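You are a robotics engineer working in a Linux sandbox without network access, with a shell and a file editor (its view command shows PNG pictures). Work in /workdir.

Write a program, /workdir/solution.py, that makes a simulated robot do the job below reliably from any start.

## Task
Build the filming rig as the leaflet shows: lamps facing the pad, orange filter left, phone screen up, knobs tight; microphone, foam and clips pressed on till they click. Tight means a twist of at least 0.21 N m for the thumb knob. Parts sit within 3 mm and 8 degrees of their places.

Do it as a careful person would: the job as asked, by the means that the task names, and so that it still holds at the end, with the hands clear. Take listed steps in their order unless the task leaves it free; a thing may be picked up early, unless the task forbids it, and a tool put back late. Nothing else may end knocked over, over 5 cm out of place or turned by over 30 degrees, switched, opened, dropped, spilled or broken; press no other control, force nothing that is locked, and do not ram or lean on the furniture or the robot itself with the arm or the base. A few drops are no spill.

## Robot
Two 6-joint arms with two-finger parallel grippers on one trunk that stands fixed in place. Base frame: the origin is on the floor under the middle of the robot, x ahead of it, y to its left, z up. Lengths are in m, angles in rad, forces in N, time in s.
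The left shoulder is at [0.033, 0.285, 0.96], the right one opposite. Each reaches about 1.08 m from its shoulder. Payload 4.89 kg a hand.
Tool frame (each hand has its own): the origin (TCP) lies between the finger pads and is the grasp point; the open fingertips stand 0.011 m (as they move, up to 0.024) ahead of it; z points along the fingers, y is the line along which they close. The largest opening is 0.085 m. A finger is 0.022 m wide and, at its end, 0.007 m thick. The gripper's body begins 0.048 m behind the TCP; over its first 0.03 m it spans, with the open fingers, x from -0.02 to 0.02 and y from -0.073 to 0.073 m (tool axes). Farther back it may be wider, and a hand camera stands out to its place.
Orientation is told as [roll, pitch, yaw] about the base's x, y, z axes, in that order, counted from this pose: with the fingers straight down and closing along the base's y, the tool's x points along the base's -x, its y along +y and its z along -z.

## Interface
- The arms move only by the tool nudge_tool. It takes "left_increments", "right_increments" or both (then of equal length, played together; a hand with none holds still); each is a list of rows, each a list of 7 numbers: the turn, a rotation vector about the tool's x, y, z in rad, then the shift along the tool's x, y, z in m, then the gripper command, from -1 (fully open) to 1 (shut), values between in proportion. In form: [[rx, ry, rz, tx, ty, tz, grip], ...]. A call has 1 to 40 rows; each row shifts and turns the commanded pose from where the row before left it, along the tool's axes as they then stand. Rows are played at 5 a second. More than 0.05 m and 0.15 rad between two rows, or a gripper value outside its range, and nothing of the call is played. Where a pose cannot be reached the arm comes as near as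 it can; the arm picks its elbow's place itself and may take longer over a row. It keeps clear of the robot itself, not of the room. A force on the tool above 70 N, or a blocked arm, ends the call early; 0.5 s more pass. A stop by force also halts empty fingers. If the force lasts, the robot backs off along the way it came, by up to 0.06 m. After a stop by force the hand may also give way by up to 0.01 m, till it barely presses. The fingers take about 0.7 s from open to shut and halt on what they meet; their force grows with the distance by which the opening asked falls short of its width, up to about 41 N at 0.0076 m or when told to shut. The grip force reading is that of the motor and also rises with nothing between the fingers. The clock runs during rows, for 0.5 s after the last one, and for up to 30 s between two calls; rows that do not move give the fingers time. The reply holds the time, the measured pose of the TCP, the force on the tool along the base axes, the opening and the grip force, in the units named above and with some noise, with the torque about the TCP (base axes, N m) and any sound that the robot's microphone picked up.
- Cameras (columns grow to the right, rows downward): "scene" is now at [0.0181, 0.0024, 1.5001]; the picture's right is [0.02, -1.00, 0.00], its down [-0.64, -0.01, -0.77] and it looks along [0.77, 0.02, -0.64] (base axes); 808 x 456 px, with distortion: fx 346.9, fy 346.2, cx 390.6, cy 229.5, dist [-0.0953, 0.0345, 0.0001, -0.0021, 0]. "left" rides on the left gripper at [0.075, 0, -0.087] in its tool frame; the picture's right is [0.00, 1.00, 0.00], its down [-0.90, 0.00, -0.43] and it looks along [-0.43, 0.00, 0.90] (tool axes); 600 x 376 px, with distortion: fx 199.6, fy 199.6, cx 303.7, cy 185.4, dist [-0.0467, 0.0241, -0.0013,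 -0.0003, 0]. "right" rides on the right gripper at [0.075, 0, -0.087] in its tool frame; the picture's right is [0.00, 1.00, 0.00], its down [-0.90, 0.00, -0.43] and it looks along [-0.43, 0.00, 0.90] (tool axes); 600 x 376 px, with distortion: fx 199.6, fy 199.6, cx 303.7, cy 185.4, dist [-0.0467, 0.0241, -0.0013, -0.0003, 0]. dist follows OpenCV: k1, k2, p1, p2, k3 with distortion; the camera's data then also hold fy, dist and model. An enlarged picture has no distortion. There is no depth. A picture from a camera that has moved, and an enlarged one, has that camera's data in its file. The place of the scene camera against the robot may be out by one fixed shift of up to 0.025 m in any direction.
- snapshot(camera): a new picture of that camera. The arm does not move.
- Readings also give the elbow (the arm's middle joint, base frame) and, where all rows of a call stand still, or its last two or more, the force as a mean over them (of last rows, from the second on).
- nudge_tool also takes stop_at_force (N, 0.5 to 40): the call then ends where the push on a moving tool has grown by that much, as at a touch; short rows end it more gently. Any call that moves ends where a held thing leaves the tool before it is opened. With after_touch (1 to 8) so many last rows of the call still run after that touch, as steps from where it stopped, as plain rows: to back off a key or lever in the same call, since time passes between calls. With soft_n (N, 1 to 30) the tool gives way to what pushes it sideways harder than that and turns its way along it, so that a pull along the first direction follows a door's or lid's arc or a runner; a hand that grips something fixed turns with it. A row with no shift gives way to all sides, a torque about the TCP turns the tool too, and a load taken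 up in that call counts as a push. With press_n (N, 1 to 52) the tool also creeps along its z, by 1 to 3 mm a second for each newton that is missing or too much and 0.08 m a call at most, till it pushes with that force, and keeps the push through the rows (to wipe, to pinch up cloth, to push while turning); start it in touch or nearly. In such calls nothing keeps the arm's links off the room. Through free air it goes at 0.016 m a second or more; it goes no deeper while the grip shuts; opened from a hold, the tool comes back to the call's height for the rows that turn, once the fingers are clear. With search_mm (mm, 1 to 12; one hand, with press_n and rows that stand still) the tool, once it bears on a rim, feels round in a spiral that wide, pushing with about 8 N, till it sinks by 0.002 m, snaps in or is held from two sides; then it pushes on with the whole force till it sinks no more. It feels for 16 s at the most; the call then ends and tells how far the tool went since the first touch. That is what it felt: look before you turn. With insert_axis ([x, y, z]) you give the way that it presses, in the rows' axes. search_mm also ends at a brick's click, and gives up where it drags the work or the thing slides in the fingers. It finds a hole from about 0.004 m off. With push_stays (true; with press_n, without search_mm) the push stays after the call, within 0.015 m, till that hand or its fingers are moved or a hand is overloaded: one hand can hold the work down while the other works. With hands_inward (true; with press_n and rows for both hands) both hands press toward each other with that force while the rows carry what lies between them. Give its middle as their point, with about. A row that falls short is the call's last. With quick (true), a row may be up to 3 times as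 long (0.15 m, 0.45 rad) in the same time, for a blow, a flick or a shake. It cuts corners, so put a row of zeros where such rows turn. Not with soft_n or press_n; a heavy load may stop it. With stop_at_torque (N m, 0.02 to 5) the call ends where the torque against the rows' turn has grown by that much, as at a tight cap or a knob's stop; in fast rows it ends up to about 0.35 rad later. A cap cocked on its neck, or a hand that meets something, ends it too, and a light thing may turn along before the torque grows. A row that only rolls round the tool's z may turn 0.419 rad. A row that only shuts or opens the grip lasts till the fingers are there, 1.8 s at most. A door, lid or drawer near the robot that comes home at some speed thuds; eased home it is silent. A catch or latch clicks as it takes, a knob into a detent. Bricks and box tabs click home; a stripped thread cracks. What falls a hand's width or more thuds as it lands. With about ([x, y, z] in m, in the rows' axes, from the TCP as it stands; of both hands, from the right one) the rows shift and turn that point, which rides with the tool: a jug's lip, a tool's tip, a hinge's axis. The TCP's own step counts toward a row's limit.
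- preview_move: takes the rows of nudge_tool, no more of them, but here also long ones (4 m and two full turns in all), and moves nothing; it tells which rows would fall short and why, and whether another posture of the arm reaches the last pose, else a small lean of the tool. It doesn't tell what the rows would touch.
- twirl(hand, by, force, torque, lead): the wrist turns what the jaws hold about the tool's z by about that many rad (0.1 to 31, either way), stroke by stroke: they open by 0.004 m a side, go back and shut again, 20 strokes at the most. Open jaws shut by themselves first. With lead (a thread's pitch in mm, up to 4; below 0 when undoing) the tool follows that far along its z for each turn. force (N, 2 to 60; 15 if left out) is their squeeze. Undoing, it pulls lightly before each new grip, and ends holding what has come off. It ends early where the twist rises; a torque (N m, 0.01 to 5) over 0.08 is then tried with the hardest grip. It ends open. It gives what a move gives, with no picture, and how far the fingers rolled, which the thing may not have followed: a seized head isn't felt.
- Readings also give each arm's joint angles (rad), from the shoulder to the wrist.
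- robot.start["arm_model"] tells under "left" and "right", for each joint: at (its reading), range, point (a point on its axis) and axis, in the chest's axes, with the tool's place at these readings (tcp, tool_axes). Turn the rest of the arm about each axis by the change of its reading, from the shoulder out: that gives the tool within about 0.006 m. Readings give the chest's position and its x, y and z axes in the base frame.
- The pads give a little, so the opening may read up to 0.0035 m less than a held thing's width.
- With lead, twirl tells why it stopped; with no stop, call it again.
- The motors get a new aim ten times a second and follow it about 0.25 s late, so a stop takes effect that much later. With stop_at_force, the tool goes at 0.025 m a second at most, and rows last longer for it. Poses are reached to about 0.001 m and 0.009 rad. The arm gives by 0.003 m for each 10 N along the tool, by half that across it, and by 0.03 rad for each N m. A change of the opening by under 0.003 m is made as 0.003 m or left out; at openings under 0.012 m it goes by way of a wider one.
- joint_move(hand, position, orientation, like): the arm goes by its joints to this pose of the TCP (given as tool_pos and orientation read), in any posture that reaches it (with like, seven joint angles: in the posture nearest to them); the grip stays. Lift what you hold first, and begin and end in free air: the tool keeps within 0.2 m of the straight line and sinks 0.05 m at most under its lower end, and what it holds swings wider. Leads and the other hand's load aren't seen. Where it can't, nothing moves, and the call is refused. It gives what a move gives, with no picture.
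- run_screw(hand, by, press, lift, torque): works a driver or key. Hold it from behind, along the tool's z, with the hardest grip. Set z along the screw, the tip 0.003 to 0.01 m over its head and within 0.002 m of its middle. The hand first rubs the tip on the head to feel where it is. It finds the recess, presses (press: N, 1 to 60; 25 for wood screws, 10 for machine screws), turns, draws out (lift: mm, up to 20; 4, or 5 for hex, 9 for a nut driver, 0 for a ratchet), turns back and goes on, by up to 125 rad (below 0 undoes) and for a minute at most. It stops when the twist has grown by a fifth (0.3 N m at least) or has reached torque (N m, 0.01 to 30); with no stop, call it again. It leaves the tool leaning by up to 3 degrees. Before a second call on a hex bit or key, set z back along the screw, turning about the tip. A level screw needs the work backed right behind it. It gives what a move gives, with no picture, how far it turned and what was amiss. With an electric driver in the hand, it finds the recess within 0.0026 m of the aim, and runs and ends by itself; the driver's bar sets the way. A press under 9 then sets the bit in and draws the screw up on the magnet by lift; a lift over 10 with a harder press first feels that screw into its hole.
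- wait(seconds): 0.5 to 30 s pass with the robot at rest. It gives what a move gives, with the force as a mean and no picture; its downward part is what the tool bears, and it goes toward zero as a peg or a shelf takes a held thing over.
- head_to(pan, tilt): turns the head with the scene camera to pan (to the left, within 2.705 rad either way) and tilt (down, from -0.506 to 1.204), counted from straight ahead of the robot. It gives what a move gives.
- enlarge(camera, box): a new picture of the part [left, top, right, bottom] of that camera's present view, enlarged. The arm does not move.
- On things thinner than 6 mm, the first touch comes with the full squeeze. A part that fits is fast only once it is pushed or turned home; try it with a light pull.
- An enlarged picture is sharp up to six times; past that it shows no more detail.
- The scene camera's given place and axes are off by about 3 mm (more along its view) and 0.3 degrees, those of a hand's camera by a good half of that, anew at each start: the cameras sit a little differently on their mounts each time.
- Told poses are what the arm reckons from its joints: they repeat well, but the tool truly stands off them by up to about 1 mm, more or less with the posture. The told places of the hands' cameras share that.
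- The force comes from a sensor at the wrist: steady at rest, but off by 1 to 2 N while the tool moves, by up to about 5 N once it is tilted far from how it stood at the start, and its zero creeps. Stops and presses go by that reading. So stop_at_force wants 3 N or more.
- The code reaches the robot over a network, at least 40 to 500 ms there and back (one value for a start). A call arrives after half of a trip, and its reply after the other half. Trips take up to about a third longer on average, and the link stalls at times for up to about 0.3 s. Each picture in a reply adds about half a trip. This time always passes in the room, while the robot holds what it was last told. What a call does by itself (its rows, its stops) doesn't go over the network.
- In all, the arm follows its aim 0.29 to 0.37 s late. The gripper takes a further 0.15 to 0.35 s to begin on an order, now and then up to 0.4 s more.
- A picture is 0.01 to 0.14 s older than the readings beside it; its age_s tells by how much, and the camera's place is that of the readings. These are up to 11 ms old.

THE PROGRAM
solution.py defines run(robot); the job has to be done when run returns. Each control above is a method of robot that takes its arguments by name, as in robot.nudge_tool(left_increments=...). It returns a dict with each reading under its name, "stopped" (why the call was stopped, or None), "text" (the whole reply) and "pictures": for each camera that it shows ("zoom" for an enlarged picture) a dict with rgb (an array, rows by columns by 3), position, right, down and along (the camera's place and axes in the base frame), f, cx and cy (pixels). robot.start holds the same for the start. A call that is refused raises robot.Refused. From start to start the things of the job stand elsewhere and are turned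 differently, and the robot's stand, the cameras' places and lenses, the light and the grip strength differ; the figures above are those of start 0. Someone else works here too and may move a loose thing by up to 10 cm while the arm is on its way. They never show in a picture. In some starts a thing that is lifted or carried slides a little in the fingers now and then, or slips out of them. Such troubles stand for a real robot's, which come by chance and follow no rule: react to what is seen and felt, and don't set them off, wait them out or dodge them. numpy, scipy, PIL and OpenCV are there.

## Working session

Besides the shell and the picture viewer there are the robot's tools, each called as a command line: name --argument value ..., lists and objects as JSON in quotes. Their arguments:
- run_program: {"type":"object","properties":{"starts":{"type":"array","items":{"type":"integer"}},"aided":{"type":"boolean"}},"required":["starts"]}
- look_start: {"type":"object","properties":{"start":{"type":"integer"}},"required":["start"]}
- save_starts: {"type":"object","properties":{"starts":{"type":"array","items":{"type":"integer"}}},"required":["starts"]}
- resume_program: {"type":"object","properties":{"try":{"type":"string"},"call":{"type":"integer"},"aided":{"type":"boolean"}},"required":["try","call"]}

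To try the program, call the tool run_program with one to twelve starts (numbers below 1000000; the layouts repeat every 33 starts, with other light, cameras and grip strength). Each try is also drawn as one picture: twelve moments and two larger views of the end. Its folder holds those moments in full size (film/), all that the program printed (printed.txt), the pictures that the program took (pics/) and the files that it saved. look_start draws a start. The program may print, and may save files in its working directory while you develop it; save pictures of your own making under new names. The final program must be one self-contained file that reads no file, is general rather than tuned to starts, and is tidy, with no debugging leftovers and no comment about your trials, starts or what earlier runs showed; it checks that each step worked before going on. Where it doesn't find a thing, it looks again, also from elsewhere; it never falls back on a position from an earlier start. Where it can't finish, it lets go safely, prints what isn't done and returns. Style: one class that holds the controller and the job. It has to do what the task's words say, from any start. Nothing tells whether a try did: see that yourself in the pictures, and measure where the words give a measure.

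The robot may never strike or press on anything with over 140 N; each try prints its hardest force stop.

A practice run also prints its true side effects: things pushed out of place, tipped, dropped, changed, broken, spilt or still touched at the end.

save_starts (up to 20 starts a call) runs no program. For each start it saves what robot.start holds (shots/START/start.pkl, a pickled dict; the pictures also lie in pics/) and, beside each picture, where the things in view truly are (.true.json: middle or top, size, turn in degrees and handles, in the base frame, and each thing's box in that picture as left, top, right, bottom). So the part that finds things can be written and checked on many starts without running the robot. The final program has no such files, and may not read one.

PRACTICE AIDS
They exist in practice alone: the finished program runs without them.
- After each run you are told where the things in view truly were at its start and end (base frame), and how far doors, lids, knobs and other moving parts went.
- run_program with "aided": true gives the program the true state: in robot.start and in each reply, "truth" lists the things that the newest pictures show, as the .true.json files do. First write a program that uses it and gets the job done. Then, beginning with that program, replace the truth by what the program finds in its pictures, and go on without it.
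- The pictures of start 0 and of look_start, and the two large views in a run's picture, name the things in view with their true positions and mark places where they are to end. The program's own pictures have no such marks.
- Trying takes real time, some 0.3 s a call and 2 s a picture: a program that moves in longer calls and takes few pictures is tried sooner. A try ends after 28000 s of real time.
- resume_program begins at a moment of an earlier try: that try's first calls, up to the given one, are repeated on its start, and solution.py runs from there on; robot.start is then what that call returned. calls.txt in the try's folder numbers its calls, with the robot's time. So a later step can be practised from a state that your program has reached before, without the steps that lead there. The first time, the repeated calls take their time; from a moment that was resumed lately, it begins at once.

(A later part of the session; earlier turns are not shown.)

```bash
cd /workdir; cat src/e_find.py src/f_kinds.py
```

```text
# ---------------------------------------------------------------- finding things

EDGE_WORTH = 10 * MM


def aspect(shape, sight):
    """Evenly drawn samples of the skin and the edges that show from that side, and what each kind adds up to."""
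    if sight not in shape.aspects:
        toward = unit(np.array(sight, float))
        front1, front2 = shape.face1 @ toward, shape.face2 @ toward
        outline = (front1 * front2 < 0) | shape.sharp & (np.maximum(front1, front2) > 0.02)
        lengths = shape.pitch * shape.weight * outline * np.linalg.norm(np.cross(shape.tangent, toward), axis=1)
        areas = (1.5 * shape.pitch) ** 2 * np.maximum(shape.skin_normal @ toward, 0)
        drawn = []
        for points, weights in ((shape.skin, areas), (shape.probe, EDGE_WORTH * lengths)):
            front = np.flatnonzero(weights)
            weights[front[hidden(shape, points[front], shape.middle + toward)]] = 0
            drawn += [np.searchsorted(np.cumsum(weights), (0.3 + 0.618034 * np.arange(250)) % 1 * weights.sum()), weights.sum()]
        shape.aspects[sight] = drawn
    return shape.aspects[sight]


def evidence(shape, poses, views, samples=250):
    """How much of the pictures each pose of the shape accounts for, and the most that it could.

    Matching tones count by their area and matching edges by their length.
    """
    gained, possible, seen = np.zeros((3, len(poses)))
    middles = place(poses, shape.middle)
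    for view in views:
        pixels, depth = project(view, middles)
        near = np.flatnonzero(in_frame(view, pixels, -0.6 * view.f * shape.radius / depth[:, None]))
        local = (inv(view.pose) @ poses[near]).astype(np.float32)
        sights = (6 * unit(inv(local)[:, :3, 3] - shape.middle)).round().astype(int)
        _, first, groups = np.unique(sights @ [1, 16, 256], return_index=True, return_inverse=True)
        for group, sight in enumerate(sights[first]):
            members = groups == group
            skin, area, edge, length = aspect(shape, tuple(sight))
            skin, edge = skin[:samples // 2], edge[:samples]
            turn, count = local[members, :3, :3].transpose(1, 0, 2), len(skin)
            x, y, z = turn @ np.vstack([shape.skin[skin], shape.edge[edge]]).T.astype(np.float32) + local[members, :3, 3].T[..., None]
            x, y = x / np.maximum(z, 0.01), y / np.maximum(z, 0.01)
            column, row = ((view.f * u + (float(middle) + 0.5)).astype(np.int32) for u, middle in zip((x, y), view.centre))
            height, width = view.free.shape
            shown = (column > 0) & (column < width) & (row > 0) & (row < height)
            cells = (row * width + column) * shown
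            free = view.free.take(cells) & shown
            dx, dy, dz = turn @ shape.tangent[edge].T.astype(np.float32)
            dx, dy = dx - x[:, count:] * dz, dy - y[:, count:] * dz
            grain = view.grain.reshape(-1, 2).take(cells[:, count:], 0)
            aligned = (grain[..., 0] * (dx * dx - dy * dy) + grain[..., 1] * 2 * dx * dy) / (dx * dx + dy * dy + 1e-6)
            tones = view.tones.take(cells[:, :count] * len(TONES) + shape.skin_tone[skin])
            gained[near[members]] += (area / 50 * np.mean(tones * free[:, :count], 1)
                                      + length * np.mean((aligned - 0.2) * free[:, count:], 1))
            possible[near[members]] += area * shown[:, :count].mean(1) + 0.8 * length * shown[:, count:].mean(1)
            seen[near[members]] += shown.mean(1)
    return gained / (seen + 0.3), possible / (seen + 0.3)


def sampled(views, maps, points):
    """The mean of the views' maps at the points; zero where no view shows them."""
    total, seen = np.zeros((2,) + points.shape[:-1], np.float32)
    for view, values in zip(views, maps):
        pixels = project(view, points)[0]
        shown = in_frame(view, pixels)
        column, row = pixels[shown].round().astype(int).T
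        total[shown] += values[row, column]
        seen += shown
    return total / np.maximum(seen, 1)


def likely_spots(views, tone, size, area, count):
    """Places within the area (lowest and highest x, y) where the views show a patch of that tone and size."""
    cell = 2.5 * MM
    grid = np.stack(np.meshgrid(np.arange(area[0][0], area[1][0], cell), np.arange(area[0][1], area[1][1], cell),
                                [MAT + 0.015], indexing="ij"), -1)[:, :, 0]
    total = sampled(views, [np.maximum(view.tones[..., TONES.index(tone)], 0) / 50 * view.free for view in views], grid)
    total = cv2.GaussianBlur(total, (0, 0), 0.4 * size / cell)
    spots, least = [], max(0.15 * total.max(), 0.002)
    while len(spots) < count and total.max() > least:
        spots.append(grid[np.unravel_index(total.argmax(), total.shape)])
        total[np.linalg.norm(grid - spots[-1], axis=-1) < size] = 0
    return spots


def wood_border(views, poses, wood, other):
    """How well each pose puts the one row of points on bare wood and their partners on something cooler."""
    warmth = sampled(views, [np.log(view.soft[..., 0] / view.soft[..., 2]) for view in views], place(poses, np.vstack([wood, other])))
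    return np.clip(warmth[..., :len(wood)] - warmth[..., len(wood):], -0.05, 0.2).mean(-1)


def tray_pose(views, middle):
    """The pose of the tray of felt that lies somewhere around that middle."""
    border = np.array([p for a in np.linspace(-0.9, 0.9, 6) for s in (-1, 1) for p in ((a, s, 1), (s, a, 1))])
    felt = np.array([0.15, 0.135, 0.008])
    for step, (rows, columns), turn in ((0.008, (15, 21), 0.04), (0.003, (5, 5), 0.015)):
        offsets = step * np.array(list(product(range(-rows, rows + 1), range(-columns, columns + 1), [0])))
        poses = np.concatenate([shifted(np.tile(pose(middle, rot(yaw * Z)), (len(offsets), 1, 1)), offsets)
                                for yaw in np.arange(-0.16, 0.17, turn)])
        best = poses[wood_border(views, poses, border * (felt + [step, step, 0]), border * (felt - [step, step, 0])).argmax()]
        middle = best[:3, 3]
    return best


def leaflet_pose(views, middle):
    """Where the wood behind the trays gives way to the white foot of the leaflet, or else to what was not seen."""
    poses = np.array([pose(middle + x * X, rot(yaw * Z)) for x in np.arange(0.19, 0.36, 0.004) for yaw in np.arange(-0.26, 0.27, 0.02)])
    foot = np.arange(-0.13, 0.13, 0.004)[:, None] * Y
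    return poses[wood_border(views, poses, foot - 0.005 * X, foot + 0.003 * X).argmax()]


def resting(shape, turns, spots, ground):
    """Poses with these rotations that have their middles over the spots and rest at that height."""
    poses = np.tile(np.eye(4), (len(turns), 1, 1))
    poses[:, :3, :3] = turns
    poses[:, :2, 3] = (np.asarray(spots)[..., :3] - turns @ shape.middle)[:, :2]
    poses[:, 2, 3] = ground - (turns[:, 2] @ shape.corners.T).min(1)
    return poses


def ways_to_lie(ups, turns, step):
    """Rotations that bring one of these directions of a shape upward, at every step of the compass that looks different."""
    return np.array([rot(Z * np.radians(yaw)) @ turn_onto(up, Z)
                     for up in ups for yaw in range(0, 360 // turns if up[2] else 360, step)])


def scatter(shape, poses, steps):
    """The poses, each shifted to every point of a level grid."""
    offsets = max(3 * MM, shape.radius / 15) * np.array([(x, y, 0) for x, y in product(range(-steps, steps + 1), repeat=2)
                                                         if x * x + y * y <= steps * (steps + 1)])
    return shifted(np.repeat(poses[:, None], len(offsets), 1), offsets).reshape(-1, 4, 4)


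def distinct(shape, poses, scores, count, apart=None):
    """The best poses, of which no two are alike."""
    marks = place(poses, shape.middle + shape.radius * np.eye(3))
    scores, chosen = scores.copy(), []
    while len(chosen) < count and scores.max() > -np.inf:
        chosen.append(scores.argmax())
        scores[np.abs(marks - marks[chosen[-1]]).max((1, 2)) < (apart or 0.3 * shape.radius)] = -np.inf
    return poses[chosen]


def climb(shape, poses, views, lean, grounds):
    """Picks the best of many guesses and improves them by random trial, resting at one of these heights; gives the best few."""
    random = np.random.default_rng(1)
    scores = np.concatenate([worth(shape, part, views, 40) for part in np.array_split(poses, len(poses) // 20000 + 1)])
    best = np.argsort(-scores)[:3000]
    poses = distinct(shape, poses[best], scores[best], 80)
    stride = max(2.5 * MM, shape.radius / 20)
    for scale, count in ((1, 50), (1, 30), (0.7, 20), (0.5, 15), (0.35, 6), (0.2, 6)):
        tries = 2400 // max(len(poses), 20)
        trial = np.repeat(poses, tries, 0)
        moves = random.normal(size=(len(trial), 6)) * scale * [stride, stride, 0, lean, lean, stride / shape.radius]
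        trial = resting(shape, rot(moves[:, 3:]) @ trial[:, :3, :3], place(trial, shape.middle) + moves[:, :3],
                        random.choice(grounds, len(trial))).reshape(-1, tries, 4, 4)
        trial[:, 0] = poses
        scores = worth(shape, trial.reshape(-1, 4, 4), views, 90).reshape(-1, tries)
        poses = distinct(shape, trial[np.arange(len(poses)), scores.argmax(1)], scores.max(1), count)
    return poses


def worth(shape, poses, views, samples=250):
    """The evidence for each pose beyond what any background gives."""
    gained, possible = evidence(shape, poses, views, samples)
    return gained - 0.1 * possible


def showing(views, shape, T):
    """The views that show most of the shape at that pose."""
    shares = [in_frame(view, project(view, place(T, shape.edge[::5]))[0]).mean() for view in views]
    return [views[k] for k in np.argsort(shares)[::-1][:4] if shares[k] > 0.3 * max(shares)]


def laid_flat(shape, T, ups):
    """The nearest pose with one of these sides straight up, set on the table or a tray if it is that near."""
    up = max((T[:3, :3] @ way for way in ups), key=lambda way: way[2])
    turn = turn_onto(up, Z) @ T[:3, :3]
    T = pose(place(T, shape.middle) - turn @ shape.middle, turn)
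    lifts = np.array([TABLE, MAT]) - place(T, shape.corners)[:, 2].min()
    lift = lifts[np.abs(lifts).argmin()]
    return shifted(T, lift * Z * (abs(lift) < 4 * MM))


def best_fit(shape, guesses, views, ups, lean, grounds):
    """The pose that the views bear out best, starting from the guesses; with its merit."""
    fits = [(guesses[0], 0.0)]
    for T in climb(shape, guesses, views, lean, grounds):
        near = showing(views, shape, T)
        leaning, support = refine(shape, T, near, [0.002, 0.002, 0.001] + [0.5 * lean + 0.003] * 2 + [0.05])
        fits.append((leaning, merit(shape, leaning, near, support)))
        flat, support = refine(shape, laid_flat(shape, leaning, ups), near, [0.002, 0.002, 0.0005, 1e-4, 1e-4, 0.05])
        fits.append((flat, 1.1 * merit(shape, flat, near, support)))
    return max(fits, key=lambda fit: fit[1])


def merit(shape, T, views, support):
    """How well a fitted pose does by both tones and sharp edges, from 0 to 1."""
    gained, possible = evidence(shape, T[None], views)
    return np.clip(gained[0] / max(possible[0], 1e-9) + 0.1, 0, 1) ** 0.5 * support


def search(kind, views, spots, steps=5):
    """The best pose of a part of that kind near the spots, and the share of it that the views show."""
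    turns = ways_to_lie(kind.ups, kind.turns, 10 if kind.shape.radius > 0.05 else 15)
    guesses = np.concatenate([resting(kind.shape, turns, spot, np.mean(kind.grounds)) for spot in spots])
    guesses = scatter(kind.shape, guesses, steps * (1 + (len(kind.ups) == 1)))
    return best_fit(kind.shape, guesses, views, all_ups(kind), 0.1 * (kind.name != "base"), kind.grounds)


def wander(shape, T, views, frame, spread):
    """The likeliest poses of a part that may have shifted and turned from that pose, by about that spread in the frame's axes."""
    random, best = np.random.default_rng(2), T[None]
    for scales, tries, count in (([0.25, 1], 400 * np.count_nonzero(spread), 12), ([0.25], 120, 6), ([0.08], 120, 3)):
        moves = random.normal(size=(tries * len(best), 6)) * spread * random.choice(scales, (tries * len(best), 6))
        motions = np.tile(np.eye(4), (len(moves), 1, 1))
        motions[:, :3, :3], motions[:, :3, 3] = rot(moves[:, 3:]), moves[:, :3]
        trial = np.concatenate([best, frame @ motions @ inv(frame) @ np.repeat(best, tries, 0)])
        best = distinct(shape, trial, worth(shape, trial, views, 120), count, 3 * MM)
    return best


def all_ups(kind):
    return [rot(Z * 2 * np.pi * k / kind.turns) @ up for up in kind.ups for k in range(kind.turns)]


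# ---------------------------------------------------------------- kinds of parts and ways to hold them

ROUND = 18
APPROACH, LIFT, HOVER = 0.045, 0.03, 0.006
REGRIP = 1.0
CLICKING = ("microphone", "foam", "clip")
KNOB_RIM, KNOB_GAP, STROKE_STEP = 12.5 * MM * Z, 0.044, np.radians(7.5)
THREAD, LEAD, TIGHT = 39.0, 0.19 * MM, 0.31


def like_turns(turns):
    return np.array([pose(turn=rot(Z * 2 * np.pi * k / turns)) for k in range(turns)])


def make_grips(shape, axis, width, centres, turns):
    """Tool poses on a part for jaws that close along that axis, for each of its like turns; with what each costs.

    A grip is the better the more of the pads it uses and the nearer they are to the part's middle.
    """
    width *= MM
    tip = tip_reach(width)
    ahead = -Z if axis is not Z else -X
    signs = (1, -1) if turns % 2 or axis is Z else (1,)
    poses = np.array([pose(np.array(centre) * MM + turn @ [aside * MM, 0, overlap * MM - tip], turn)
                      for sign in signs for tilt in np.radians(np.arange(0, 360, 15))
                      for turn in [rot(axis * tilt) @ np.c_[np.cross(sign * axis, ahead), sign * axis, ahead]]
                      for centre in centres for aside in (-6, 0, 6) for overlap in (-1, 0.5, 2, 3.5, 5, 7, 10, 14)])
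    pad = np.array([(x * MM, 0, tip - back * MM) for x in range(-9, 10, 3) for back in range(1, 32, 3)])
    touching = np.all([gap_to(shape, np.eye(4), place(poses, pad + side * (width / 2 - 0.7 * MM) * Y), 0.0, MM) < 0
                       for side in (-1, 1)], 0)
    count = np.maximum(touching.sum(1), 1)
    lever = np.sum(place(poses, pad) * touching[..., None], 1) / count[:, None] - shape.middle
    cost = 2 / np.sqrt(count) + np.linalg.norm(lever * [30, 30, 2], axis=1)
    poses, cost = poses[count > 3], cost[count > 3]
    balls = hand_balls(min(width + 4 * MM, FULL_OPEN))
    gaps = gap_to(shape, np.eye(4), place(poses, balls[:, :3]), balls[:, 3], 6 * MM)
    free = (gaps[:, :FINGER_BALLS].min(1) > MM) & (gaps[:, FINGER_BALLS:].min(1) > 2 * MM)
    return like_turns(turns)[:, None] @ poses[free], np.full(free.sum(), width), cost[free]


def part_kinds():
    """What there is to know of each kind of part.

    count: how many there are; turns: how many turns about z look alike; tones: what gives it away;
    ups: which sides may lie upward; stands: which of them it can be put down with;
    jaws: the axes, widths and points by which it can be held.
    """
    def column(*heights):
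        return [(0, 0, z) for z in heights]

    sockets = [(s * SOCKET_AT[0], SOCKET_AT[1], 28) for s in (-1, 1)]
    gel = [(X, 3.1, column(46)), (Y, 34.9, column(46))]
    table = {
        "base": (1, 1, ["slate"], [Z], [], [(X, 31.7, sockets), (Y, 31.7, sockets)]),
        "bridge": (1, 2, ["red"], [Z, -Z], [Z], [(Y, 62.8, column(4)), (Y, 10.4, [(0, -26.2, 4), (0, 26.2, 4)])]),
        "phone": (1, 2, ["black"], [Z], [Z], [(Y, 56, [(x, 0, 4.5) for x in (-28, 0, 28)])]),
        "pad": (1, 2, ["red"], [Z], [Z], [(X, 58.2, [(0, y, 8) for y in (-28, 0, 28)])]),
        "orange filter": (1, 2, ["orange"], [Z, X], [], gel),
        "blue filter": (1, 2, ["blue"], [Z, X], [], gel),
        "upright": (2, 4, [], [Z, X], [X], [(X, 19.7, column(80, 135))]),
        "microphone": (1, ROUND, ["black"], [Z, X], [], [(X, 17.8, column(55))]),
        "clip": (2, 2, ["yellow"], [Z, -Z, X], [Z, X], [(Y, 71, column(10)), (X, 16, column(16)), (Z, 3.8, column(16.1))]),
        "foam": (1, ROUND, ["red"], [Z, -Z, X], [Z, X], [(X, 30, column(15))]),
        "battery": (2, 2, ["green"], [Z, -Z, X, Y], [Z, X, Y],
                    [(X, 10.8, column(19, 32)), (Y, 26.7, column(19, 32)), (Z, 37.8, column(18.9))]),
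        "lamp": (2, 1, ["hole", "dark", "yellow"], [Z, -Z, X, -X, Y, -Y], [Z, X],
                 [(Y, 39.7, [(-3, 0, 25), (-3, 0, 38)]), (X, 32.3, [(0.15, -14, 36), (0.15, 14, 36)])]),
        "knob": (2, ROUND, ["hole", "dark"], [Z, -Z, X], [Z, X], [(X, 31.8, column(12.5))]),
    }
    grounds = {"base": [TABLE], "bridge": [TABLE, MAT, MAT + 0.01], "phone": [TABLE, MAT, MAT + 0.008]}
    shapes, kinds = part_shapes(), {}
    for name, (count, turns, tones, ups, stands, jaws) in table.items():
        grips, widths, costs = zip(*[make_grips(shapes[name], *jaw, turns) for jaw in jaws])
        kinds[name] = Record(name=name, shape=shapes[name], count=count, turns=turns, tones=tones, ups=ups, stands=stands,
                             grounds=grounds.get(name, [TABLE, MAT]), grips=np.concatenate(grips, 1),
                             widths=np.concatenate(widths), costs=np.concatenate(costs))
    return kinds


def leaflet_steps():
    """The leaflet's steps; each is a list of places that may be filled in any order.

    A place has the kind of its part, the place that it is built on, its pose there,
    and the way from that pose to where the part is free.
    """
    def spot(name, kind, host, at, way, yaw=0):
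        return Record(name=name, kind=kind, host=host, at=pose(np.array(at) * MM, rot(Z * yaw)), way=np.array(way) * MM,
                      slack=4 * MM if kind in CLICKING else 2 * MM, posts=[], part=None, fast=False)

    sides = SIDE.items()
    base = spot("base", "base", None, (0, 0, 0), (0, 0, 0))
    microphone = spot("microphone", "microphone", base, (*RING_AT, 10), (0, 0, 15))
    lamps = [spot(f"{side} lamp", "lamp", base, (s * SHOE_AT[0], SHOE_AT[1], 8.4), (0, -24, 0), np.pi * (s > 0)) for side, s in sides]
    uprights = [spot(f"{side} upright", "upright", base, (s * SOCKET_AT[0], SOCKET_AT[1], 9.8), (0, 0, 29.7)) for side, s in sides]
    bridge = spot("bridge", "bridge", base, (0, SOCKET_AT[1], 160), (0, 0, 21.5))
    bridge.posts = uprights
    return [[base], [spot("pad", "pad", base, (*PAD_AT, 9), (0, 0, 3))], [microphone],
            [spot("foam", "foam", microphone, (0, 0, 70), (0, 0, 18))], lamps,
            [spot(f"{side} battery", "battery", lamp, (-6, 0, 26), (0, 0, 23)) for side, lamp in zip(SIDE, lamps)],
            [spot(kind, kind, lamp, (12.15, 0, 12), (0, 0, 37)) for kind, lamp in zip(("orange filter", "blue filter"), lamps)],
            uprights, [bridge],
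            [spot(f"{side} knob", "knob", upright, (0, 0, 165.2), (0, 0, 7)) for side, upright in zip(SIDE, uprights)],
            [spot("phone", "phone", bridge, (0, 0, 6), (0, 0, 6.3))],
            [spot(f"{side} clip", "clip", bridge, (40 * s, 0, 3), (0, 0, 12.5)) for side, s in sides]]


def part_balls(shape, hold):
    """Small balls on a part's edges and skin, in the frame that the part has this pose in."""
    points = np.vstack([shape.edge[::len(shape.edge) // 70 + 1], shape.skin[::len(shape.skin) // 50 + 1]])
    return np.c_[place(hold, points), np.zeros(len(points))]


def ease(hand, kind, T, ways):
    """What each grip on a part at that pose costs that hand, as far as reach and tilt tell; the hand must also go these ways."""
    tools = T @ kind.grips
    costs = np.full(tools.shape[:2], np.inf)
    upper = tools[..., 2, 2] < -0.3
    room = np.min([reach_room(hand, shifted(tools[upper], way)) for way in ways], 0)
    tilt = np.arccos(np.clip(-tools[upper][:, 2, 2], -1, 1))
    costs[upper] = np.where(room > 0.002, 0.7 * tilt ** 2 + 0.3 * np.clip(1 - room / 0.025, 0, 1), np.inf)
    return costs + kind.costs / 2


def headroom(kind, T):
    """No cost for the grips that keep the hand above the ground that a part at that pose lies on; else no end of it."""
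    tools, ground = T @ kind.grips, place(T, kind.shape.corners)[:, 2].min()
    costs = np.zeros(tools.shape[:2])
    for width in np.unique(kind.widths):
        balls, rows = hand_balls(width), tools[:, kind.widths == width, 2]
        lowest = (rows[..., :3] @ balls[:, :3].T - balls[:, 3]).min(-1) + rows[..., 3]
        costs[:, kind.widths == width] = np.where(lowest > ground + 0.9 * MM, 0, np.inf)
    return costs


def cheapest(costs, extra, goal):
    """The cheapest chain of moves from state 0 to the goal state, given the costs by hand, state and grip.

    Gives its cost and its moves as (hand, grip, from, to).
    """
    left = np.where(np.arange(costs.shape[1]) == goal, 0, np.inf)
    for _ in range(3):
        held = (costs + left[:, None]).min(1)
        left = np.minimum(left, (costs + held[:, None]).min((0, 2)) + extra)
    moves, state = [], 0
    while state != goal and left[0] < np.inf:
        hand, grip = np.unravel_index((costs[:, state] + (costs + left[:, None]).min(1)).argmin(), costs[:, 0].shape)
        moves.append((hand, grip, state, (costs[hand, :, grip] + left).argmin()))
        state = moves[-1][3]
    return left[0], moves
```

```bash
cd /workdir; cat src/m_class.py
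```

```text
# ---------------------------------------------------------------- the robot and its job

PARKED = {name: pose((0.4, -0.45 * side, 1.16), DOWN) for name, side in SIDE.items()}
OVERHEAD = {name: pose((0.65, -0.2 * side, 1.15), DOWN) for name, side in SIDE.items()}


class Trouble(Exception):
    """Something did not work out; look tells whether things may lie otherwise than thought."""

    def __init__(self, reason, look=True):
        super().__init__(reason)
        self.look = look


class RigBuilder:
    """Controls the robot and does the job."""

    def __init__(self, robot):
        self.robot, self.reply = robot, robot.start
        self.kinds, self.models = part_kinds(), fixture_shapes()
        self.things = [Record(kind=kind, shape=kind.shape, pose=None, support=0.0, host=None, hint=None)
                       for kind in self.kinds.values() for _ in range(kind.count)]
        self.fixtures, self.hands = [], {}
        self.wall, self.steps, self.base = 0.65, leaflet_steps(), None
        self.clicks, self.surveys, self.reason = 0, 0, ""
        for name in SIDE:
            hand = self.hands[name] = Record(name=name, gap=FULL_OPEN, load=None, engaged=None, calibrated=False, lens=robot.start["pictures"][name])
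            hand.aim = self.measured(hand)
            hand.mount = hand.told_mount = inv(hand.aim) @ told_pose(hand.lens)

    # ------------------------------------------------------------ moving

    def reading(self, hand, name):
        return np.array(self.reply[f"{hand.name}_{name}"], float)

    def measured(self, hand):
        turn = Rotation.from_euler("xyz", self.reading(hand, "orientation")).as_matrix()
        return pose(self.reading(hand, "tool_pos"), turn @ DOWN)

    def play(self, hand, poses, rest=2, **options):
        """Sends the hand through the poses and lets it come to rest. Tells whether it went all the way.

        The robot takes rows to four decimals, so each row makes up for the rounding of those before it.
        """
        chain, rows = [hand.aim], []
        for T in poses:
            step = inv(chain[-1]) @ T
            rows.append(np.r_[rotvec(step[:3, :3]), step[:3, 3]].round(4))
            chain.append(chain[-1] @ pose(rows[-1][3:], rot(rows[-1][:3])))
        rows = np.c_[rows + [np.zeros(6)] * rest, np.full(len(rows) + rest, 1 - 2 * hand.gap / FULL_OPEN)]
        for chunk in np.array_split(rows, -(-len(rows) // 40)):
            self.reply = self.robot.nudge_tool(**{hand.name + "_increments": chunk.tolist()}, **options)
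            self.clicks += any(sound in str(self.reply.get("heard")) for sound in ("click", "snap"))
            log("   play", hand.name, len(chunk), options, brief(self, hand, chain[-1]))  #D
            stop = self.reply["stopped"] or ("out of reach" if "out of reach" in self.reply["text"] else "")
            if stop:
                break
        here = self.measured(hand)
        if "as far along as the tool got" in stop:
            way = np.concatenate([chain[:1]] + [line(A, B, 0.1 * MM) for A, B in zip(chain, chain[1:])])
            hand.aim = way[np.linalg.norm(inv(here) @ way - np.eye(4), axis=1).dot([0.05, 0.05, 0.05, 1]).argmin()]
        else:
            hand.aim = here if stop or "press_n" in options else chain[-1]
        if "left the tool" in stop and hand.load and len(poses):
            raise Trouble("it slipped in the fingers")
        return not stop and np.linalg.norm(here[:3, 3] - chain[-1][:3, 3]) < 4 * MM

    def reckon(self, hand):
        """In free air, takes up what the aim has strayed from the arm beyond the arm's own scatter."""
        here = self.measured(hand)
        shift, turn = here[:3, 3] - hand.aim[:3, 3], rotvec(here[:3, :3] @ hand.aim[:3, :3].T)
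        hand.aim = pose(here[:3, 3] - np.clip(shift, -0.4 * MM, 0.4 * MM), rot(-np.clip(turn, -0.004, 0.004)) @ here[:3, :3])

    def settle(self, hand, goal, back, tip=0 * Z, within=0.2 * MM):
        """Brings the given point of the tool exactly onto the line that leads back from a near goal.

        Each move ends a little off in a way of its own, so it is repeated till one ends well.
        """
        self.play(hand, line(hand.aim, goal, 0.004), 3)
        self.reckon(hand)
        for number in range(10):
            miss = place(self.measured(hand), tip) - place(goal, tip)
            miss -= unit(back) * (miss @ unit(back))
            log("   settle", 1000 * miss)  #D
            if np.linalg.norm(miss) < within * (1 + 0.1 * number):
                break
            hand.aim = shifted(hand.aim, miss * (0.4 if number else 0.2))
            self.play(hand, [shifted(goal, 1.2 * MM * (unit(back) - unit(miss))), goal], 3)

    def creep(self, hand, goal, force, step):
        """Goes straight to the goal in steps of that length, but stops at a touch. Tells whether it got there."""
        return self.play(hand, line(hand.aim, goal, step), stop_at_force=force)

    def set_gap(self, hand, gap):
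        hand.gap = float(np.clip(gap, 0, FULL_OPEN))
        self.play(hand, [], 1)

    def opening(self, hand):
        return float(np.clip(self.reading(hand, "opening"), 0, FULL_OPEN))

    def obstacles(self, without=None):
        return [thing for thing in self.things + self.fixtures
                if thing is not without and thing.pose is not None and not self.holder(thing)]

    def loose(self):
        return [thing for thing in self.things[1:] if thing.host is None]

    def clearance(self, hand, poses, balls, obstacles=None, far=0.03, passing=False):
        """For each pose, how near the arm and the balls that ride on its tool come to anything, counted up to far.

        In passing the arm may use some of the berth that is given to the wall.
        """
        links = arm_at(hand.name, joints_of(hand.name, poses)[0])[1]
        points = np.concatenate([place(poses, balls[:, :3]), links], 1)
        radii = np.r_[balls[:, 3], np.full(links.shape[1], LINK_RADIUS)]
        gaps = np.minimum((np.minimum(points[..., 2] - TABLE, self.wall + 0.03 * passing - points[..., 1]) - radii).min(1), far)
        lows, highs = (points - radii[:, None]).min(1) - far, (points + radii[:, None]).max(1) + far
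        for thing in [self.idle_arm(hand)] + (self.obstacles() if obstacles is None else obstacles):
            corners = place(thing.pose, thing.shape.corners)
            near = (lows < corners.max(0)).all(1) & (highs > corners.min(0)).all(1) & (gaps > -0.005)
            gaps[near] = np.minimum(gaps[near], gap_to(thing.shape, thing.pose, points[near], radii, far).min(1))
        return gaps

    def idle_arm(self, hand):
        """The room that the other arm takes up while it waits."""
        return Record(shape=self.models["arm"], pose=shifted(PARKED[hand.name], -2 * PARKED[hand.name][1, 3] * Y))

    def outline(self, hand):
        """Balls that cover the hand as it is now, with what it holds."""
        balls = hand_balls(self.opening(hand))
        return np.vstack([balls, part_balls(hand.load.shape, hand.hold)]) if hand.load else balls

    def route(self, hand, goal):
        """A way to the goal that rises, swings over all things and sinks again; None if there is none."""
        balls = self.outline(hand)

        def room(poses):
            return self.clearance(hand, poses, balls, passing=True)

        def ramps(T):
            least = min(room(T[None])[0] - 1.5 * MM, 10 * MM)
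            for height in (0, 0.03, 0.07, 0.12, 0.18, 0.26):
                poses = np.concatenate([T[None], line(T, raised(hand.name, T, height), 0.025)]) if height else T[None]
                if room(poses).min() >= least:
                    yield height, poses

        if np.abs(inv(hand.aim) @ goal - np.eye(4)).max() < 0.2:
            straight = np.concatenate([hand.aim[None], line(hand.aim, goal, 0.005)])
            gaps = room(straight)
            if gaps.min() > min(gaps[0], gaps[-1], 8 * MM) - MM and reach_room(hand.name, straight).min() > 0:
                return line(hand.aim, goal, 0.015)
        pairs = sorted(product(ramps(hand.aim), ramps(goal)), key=lambda pair: pair[0][0] + pair[1][0])
        for stops, ((_, up), (_, down)) in product(([], [OVERHEAD[hand.name]]), pairs):
            stops = [up[-1], *stops, down[-1]]
            across = np.concatenate([up[-1:]] + [swing(hand.name, A, B) for A, B in zip(stops, stops[1:])])
            if (place(across, balls[:, :3])[..., 2] - balls[:, 3]).min() > TABLE + 0.065 and room(across).min() > 0.018:
                return np.concatenate([up[1:], across[1:], down[::-1][1:]])
        return None

    def clear_way(self, hand):
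        """Takes the other hand out of this one's way."""
        for other in self.hands.values():
            if other is not hand and np.linalg.norm(other.aim[:3, 3] - PARKED[other.name][:3, 3]) > 0.02:
                self.follow(other, PARKED[other.name])

    def travel(self, hand, goal):
        """Takes the hand to the goal through free air."""
        self.clear_way(hand)
        self.follow(hand, goal)

    def follow(self, hand, goal):
        way = self.route(hand, goal)
        if way is None:
            raise Trouble("no free way for the arm")
        self.play(hand, way)
        if self.reply["stopped"] or np.linalg.norm(self.measured(hand)[:3, 3] - goal[:3, 3]) > 0.015:
            raise Trouble("the arm was held up on its way")
        self.reckon(hand)

    # ------------------------------------------------------------ looking

    def blockers(self, hand, tool, past_load=True):
        """What is in the way of the hand's camera: fingers, palm and the held part."""
        gap = self.opening(hand)
        found = [(self.models["finger"], tool @ pose((0, side * gap / 2, tip_reach(gap)), rot(Z * np.pi * (side < 0))))
                 for side in (-1, 1)] + [(self.models["palm"], tool)]
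        return found + [(hand.load.shape, tool @ hand.hold)] if past_load and hand.load else found

    def window(self, hand, tool, point, radius):
        """The middle and half the size of the part of the camera's picture that shows the surroundings of a point."""
        lens = hand.lens
        seen = place(inv(tool @ hand.mount), point)
        ray = seen[:2] / seen[2]
        middle = lens["f"] * ray * (1 + lens["dist"][0] * (ray @ ray) + lens["dist"][1] * (ray @ ray) ** 2)
        size = np.array(lens["rgb"].shape[1::-1])
        half = size / 2 * np.clip(2 * lens["f"] * radius / seen[2] / size[1], 0.167, 1)
        return np.clip(middle + [lens["cx"], lens["cy"]], half, size - half), half

    def imagine(self, hand, tool, point, radius):
        """The view, without its picture, that shoot would give from that pose of the tool."""
        lens, (middle, half) = hand.lens, self.window(hand, tool, point, radius)
        zoom = len(lens["rgb"]) / 2 / half[1]
        return Record(rgb=lens["rgb"], pose=tool @ hand.mount, f=zoom * lens["f"], blockers=self.blockers(hand, tool),
                      centre=zoom * ([lens["cx"], lens["cy"]] - middle + half))

    def shoot(self, hand, point, radius, past_load=True):
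        """An enlarged picture of the surroundings of a point, from where the hand is."""
        middle, half = self.window(hand, hand.aim, point, radius)
        picture = self.robot.enlarge(camera=hand.name, box=np.r_[middle - half, middle + half].tolist())["pictures"]["zoom"]
        tool = told_pose(picture) @ inv(hand.told_mount)
        view = make_view(picture, tool @ hand.mount, self.blockers(hand, tool, past_load))
        view.tool = tool
        return view

    def calibrate(self, hand):
        """Finds how the hand's camera really sits, from where it sees the open fingertips."""
        view = self.shoot(hand, place(hand.aim, -0.002 * Z), 0.04)
        view.blockers = []
        T, support = refine(self.models["fingertips"], view.tool, [view], [0.0025] * 3 + [0.004] * 3)
        log("calibrate", hand.name, support, 1000 * (inv(T) @ view.pose - hand.mount)[:3, 3])  #D
        if support > 0.6:
            hand.mount = inv(T) @ view.pose
        return support > 0.6

    def vantages(self, hand, point, distance, sight, upright=0.0):
        """Tool poses from which the camera sees the point along about that sight, best first.

        With upright the picture's long side is kept across the table.
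        """
        leans = [rot(np.radians(lean) * rot(Z * np.radians(way)) @ X)
                 for lean in (0, 10, 20, 30, 40, 50) for way in (range(0, 360, 30) if lean else [0])]
        ray = hand.mount[:3, :3] @ unit(np.array([0, -0.33, 1]))
        spins = rot(np.radians(np.arange(0, 360, 20))[:, None] * Z) @ DOWN @ turn_onto(ray, Z)
        poses = np.tile(np.eye(4), (len(leans) * len(spins), 1, 1))
        poses[:, :3, :3] = (np.array(leans)[:, None] @ spins).reshape(-1, 3, 3)
        sights = poses[:, :3, :3] @ ray
        poses[:, :3, 3] = point - distance * sights - poses[:, :3, :3] @ hand.mount[:3, 3]
        journey = np.abs(joints_of(hand.name, poses)[0] - joints_of(hand.name, hand.aim)[0]).max(1)
        cost = angle(sights, sight) + 0.1 * journey + upright * np.abs(poses[:, 0, 1])
        order = np.argsort(cost)
        poses = poses[order[reach_room(hand.name, poses[order]) > 0.005]]
        for batch in np.array_split(poses, len(poses) // 40 + 1):
            yield from batch[self.clearance(hand, batch, self.outline(hand)) > 0.02]

    def survey(self):
        """Overlapping pictures of the whole working area, each time from other places."""
        views, sight = [], -Z + 0.25 * min(self.surveys, 1) * rot(2.4 * self.surveys * Z) @ X
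        self.surveys += 1
        for name, columns in (("right", (-0.44, -0.2, 0.04)), ("left", (0.27, 0.5))):
            hand = self.hands[name]
            for row, x in enumerate((0.66, 0.82, 0.98)):
                for y in columns[::(-1) ** row]:
                    views += self.look(hand, np.array([x, y, TABLE]), 0.14, 0.4, sight, 0.7)
        return views

    def look(self, hand, point, radius, distance, sight, upright=0.0):
        """A list with a picture of that place, if the hand can get a view of it."""
        for goal in islice(self.vantages(hand, point, distance, sight, upright), 6):
            if self.route(hand, goal) is not None:
                self.travel(hand, goal)
                hand.calibrated = hand.calibrated or self.calibrate(hand)
                return [self.shoot(hand, point, radius)]
        return []

    def find_furniture(self, views):
        """Finds the trays with their holders and the leaflet, and from them the table's front edge and the wall."""
        for name, side in SIDE.items():
            shape, T = self.models[name + " tray"], tray_pose(views, np.array([0.83, 0.06 - 0.305 * side, TABLE]))
            T = refine(shape, T, views, [0.002, 0.002, 1e-5, 1e-5, 1e-5, 0.01])[0]
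            self.fixtures.append(Record(shape=shape, pose=T))
        left, right = (tray.pose for tray in self.fixtures)
        self.middle = (left[:3, 3] + right[:3, 3]) / 2
        self.front, self.wall = self.middle[0] - 0.195, self.middle[1] + 0.61
        self.fixtures.append(Record(shape=self.models["leaflet"], pose=leaflet_pose(views, self.middle)))
        self.holders = {"upright": [left @ pose((0.12, -0.1, 0.008)), right @ pose((0.12, 0.1, 0.008))],
                        "microphone": [right @ pose((0.11, -0.09, 0.008))],
                        "orange filter": [left @ pose((-0.035, -0.015, 0.008), rot(Z * np.pi / 2))],
                        "blue filter": [right @ pose((-0.035, 0.015, 0.008), rot(Z * np.pi / 2))]}

    def mask(self, view, things):
        """Marks what these things and the wall hide in the view; parts may lie on the plates of trays and base."""
        for thing in things:
            cover(view, thing.shape.solids[int(thing.shape.radius > 0.15):] or thing.shape.solids, thing.pose)
        cover(view, [np.array(list(product(xs, ys, [0]))) for xs, ys in (((-0.4, 0, 0.4), (0.635, 0.9)), ((-0.5, -0.2), (0.4, 0.9)))],
              pose(self.middle))

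    def take_stock(self):
        """Looks the whole table over and finds the base and all loose parts, the most telling ones first."""
        views = self.survey()
        if not self.fixtures:
            self.find_furniture(views)
        for view in views:
            self.mask(view, self.fixtures)
        area, found = self.middle[:2] + [[-0.24, -0.62], [0.28, 0.6]], []
        self.find_base(views, area)
        for view in views:
            self.mask(view, [self.base] + [thing for thing in self.things if thing.host])
        for thing in [thing for thing in self.loose() if not self.holder(thing)]:
            if thing.kind.name == "lamp" and self.surveys == 1:
                for view in views:
                    cover(view, self.base.shape.solids, self.base.pose)
            T = self.find(thing, views, area, found)
            log("stock", thing.kind.name, "" if T is None else lying(T, thing.shape), "" if T is None or thing.pose is None else moved(thing.pose, T, thing.shape))  #D
            thing.pose = T
            if T is not None:
                found.append(place(T, thing.shape.middle))
                for view in views:
                    self.mask(view, [thing])
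        show("survey", views, [(t.shape, t.pose) for t in self.obstacles() if hasattr(t, "kind")])  #D

    def find(self, thing, views, area, taken):
        """The pose of a loose part that is not at one of the points taken by others; None if the views don't show it."""
        kind, shape = thing.kind, thing.shape

        def free(T):
            return all(np.linalg.norm(place(T, shape.middle) - point) > 0.012 for point in taken)

        if self.aloft(thing) and refine(shape, thing.pose, views, [0.002] * 3 + [0.03] * 3, self.others(thing))[1] > 0.5:
            return thing.pose
        fits = []
        for holder in filter(free, self.holders.get(kind.name, []) if thing.hint is None else []):
            T, share = best_fit(shape, scatter(shape, holder[None], 3), views, [Z], 0.01, [MAT])
            fits.append((share + 0.1, T))
            log("  holder %.2f" % share)  #D
        spots = [spot for tone in kind.tones for spot in likely_spots(views, tone, 0.8 * shape.radius, area, 4)]
        if thing.hint is not None:
            spots += [thing.hint + shape.radius * 0.6 * np.array([x, y, 0]) for x, y in product((-1, 0, 1), repeat=2)]
        if spots and not any(share > 0.5 for share, _ in fits):
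            fits.append(search(kind, views, spots)[::-1])
        log("  shares", np.array([fit[0] for fit in fits]))  #D
        return max((fit for fit in fits if fit[0] > 0.2 and free(fit[1])), key=lambda fit: fit[0], default=(0, None))[1]

    def aloft(self, thing):
        """Whether a loose part was last seen on top of something."""
        return thing.pose is not None and place(thing.pose, thing.shape.corners)[:, 2].min() > MAT + 0.016

    def find_base(self, views, area):
        """Finds the base, with what is built on it, and takes a close look at it."""
        base, spot = self.things[0], self.steps[0][0]
        rig, T = Record(**vars(base.kind)), base.pose
        if self.base is None:
            T = search(rig, views, likely_spots(views, "slate", 0.13, area, 4) or [self.middle])[0]
        else:
            rig.shape = make_shape([(place(inv(T) @ thing.pose, points), tone) for thing in self.things if thing.host or thing is base
                                    for points, tone in zip(thing.shape.solids, thing.shape.tones)], pitch=4)
            fits = [refine(rig.shape, guess, views, [0.004, 0.004, 0.0005, 1e-3, 1e-3, 0.02])
                    for guess in (T, search(rig, views, [place(T, rig.shape.middle)])[0])]
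            log("rig", np.array([fit[1] for fit in fits]), moved(T, fits[1][0], base.shape))  #D
            T = fits[int(fits[1][1] > fits[0][1] + 0.1)][0]
        self.relocate(base, T)
        point = place(T, base.shape.middle)
        views = self.look_around(self.nearest_hand(point), point, 0.13, 0.2 + 1.5 * rig.shape.high[2], 2, 0.3)
        T, support = refine(rig.shape, T, views, [0.004, 0.004, 0.0005, 1e-3, 1e-3, 0.02])
        log("base", support, moved(base.pose, T, base.shape), lying(T, base.shape)); show("base", views, [(rig.shape, T)])  #D
        if support < 0.5:
            raise Trouble("the base can't be found")
        self.relocate(base, T)
        self.base, spot.part, spot.fast = base, base, True

    def others(self, thing):
        """The things around this one, as they may hide it."""
        return [(other.shape, other.pose) for other in self.obstacles(thing)]

    def look_around(self, hand, point, radius, distance, count, lean=0.45):
        """Pictures of a place from several sides."""
        outward = unit((point - SHOULDER * [1, SIDE[hand.name], 1]) * [1, 1, 0])
        views = [view for way in np.linspace(-1.3, 1.3, count)
                 for view in self.look(hand, point, radius, distance, rot(lean * np.cross(rot(way * Z) @ outward, Z)) @ -Z)]
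        if not views:
            raise Trouble("the cameras can't get a view of it")
        return views

    def nearest_hand(self, point):
        return self.hands["left" if point[1] > 0 else "right"]

    def inspect(self, thing):
        """Looks closely at a loose part and finds how it lies."""
        shape, point = thing.shape, place(thing.pose, thing.shape.middle)
        views = self.look_around(self.nearest_hand(point), point, shape.radius + 0.015, max(0.19, 2 * shape.radius + 0.03), 2)
        if self.aloft(thing):
            guesses = wander(shape, thing.pose, views, pose(point), [0.008] * 3 + [0.3] * 3)
        else:
            for view in views:
                self.mask(view, [other for other in self.obstacles(thing) if not other.shape.high[2] > 0.1])
            guesses = search(thing.kind, views, [point], 3)[:1]
        fits = [refine(shape, T, views, [0.002] * 3 + [0.03] * 3, self.others(thing)) for T in (*guesses, thing.pose)]
        T, thing.support = fits[np.argmax(worth(shape, np.array([T for T, _ in fits]), views) * [1 + support for _, support in fits])]
        log("inspect", thing.kind.name, "support %.2f of" % thing.support, np.array([f[1] for f in fits]), moved(thing.pose, T, shape), lying(T, shape)); show("inspect", views, [(shape, T)])  #D
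        if thing.support < 0.5:
            raise Trouble("it is not where it was")
        thing.pose = T
```

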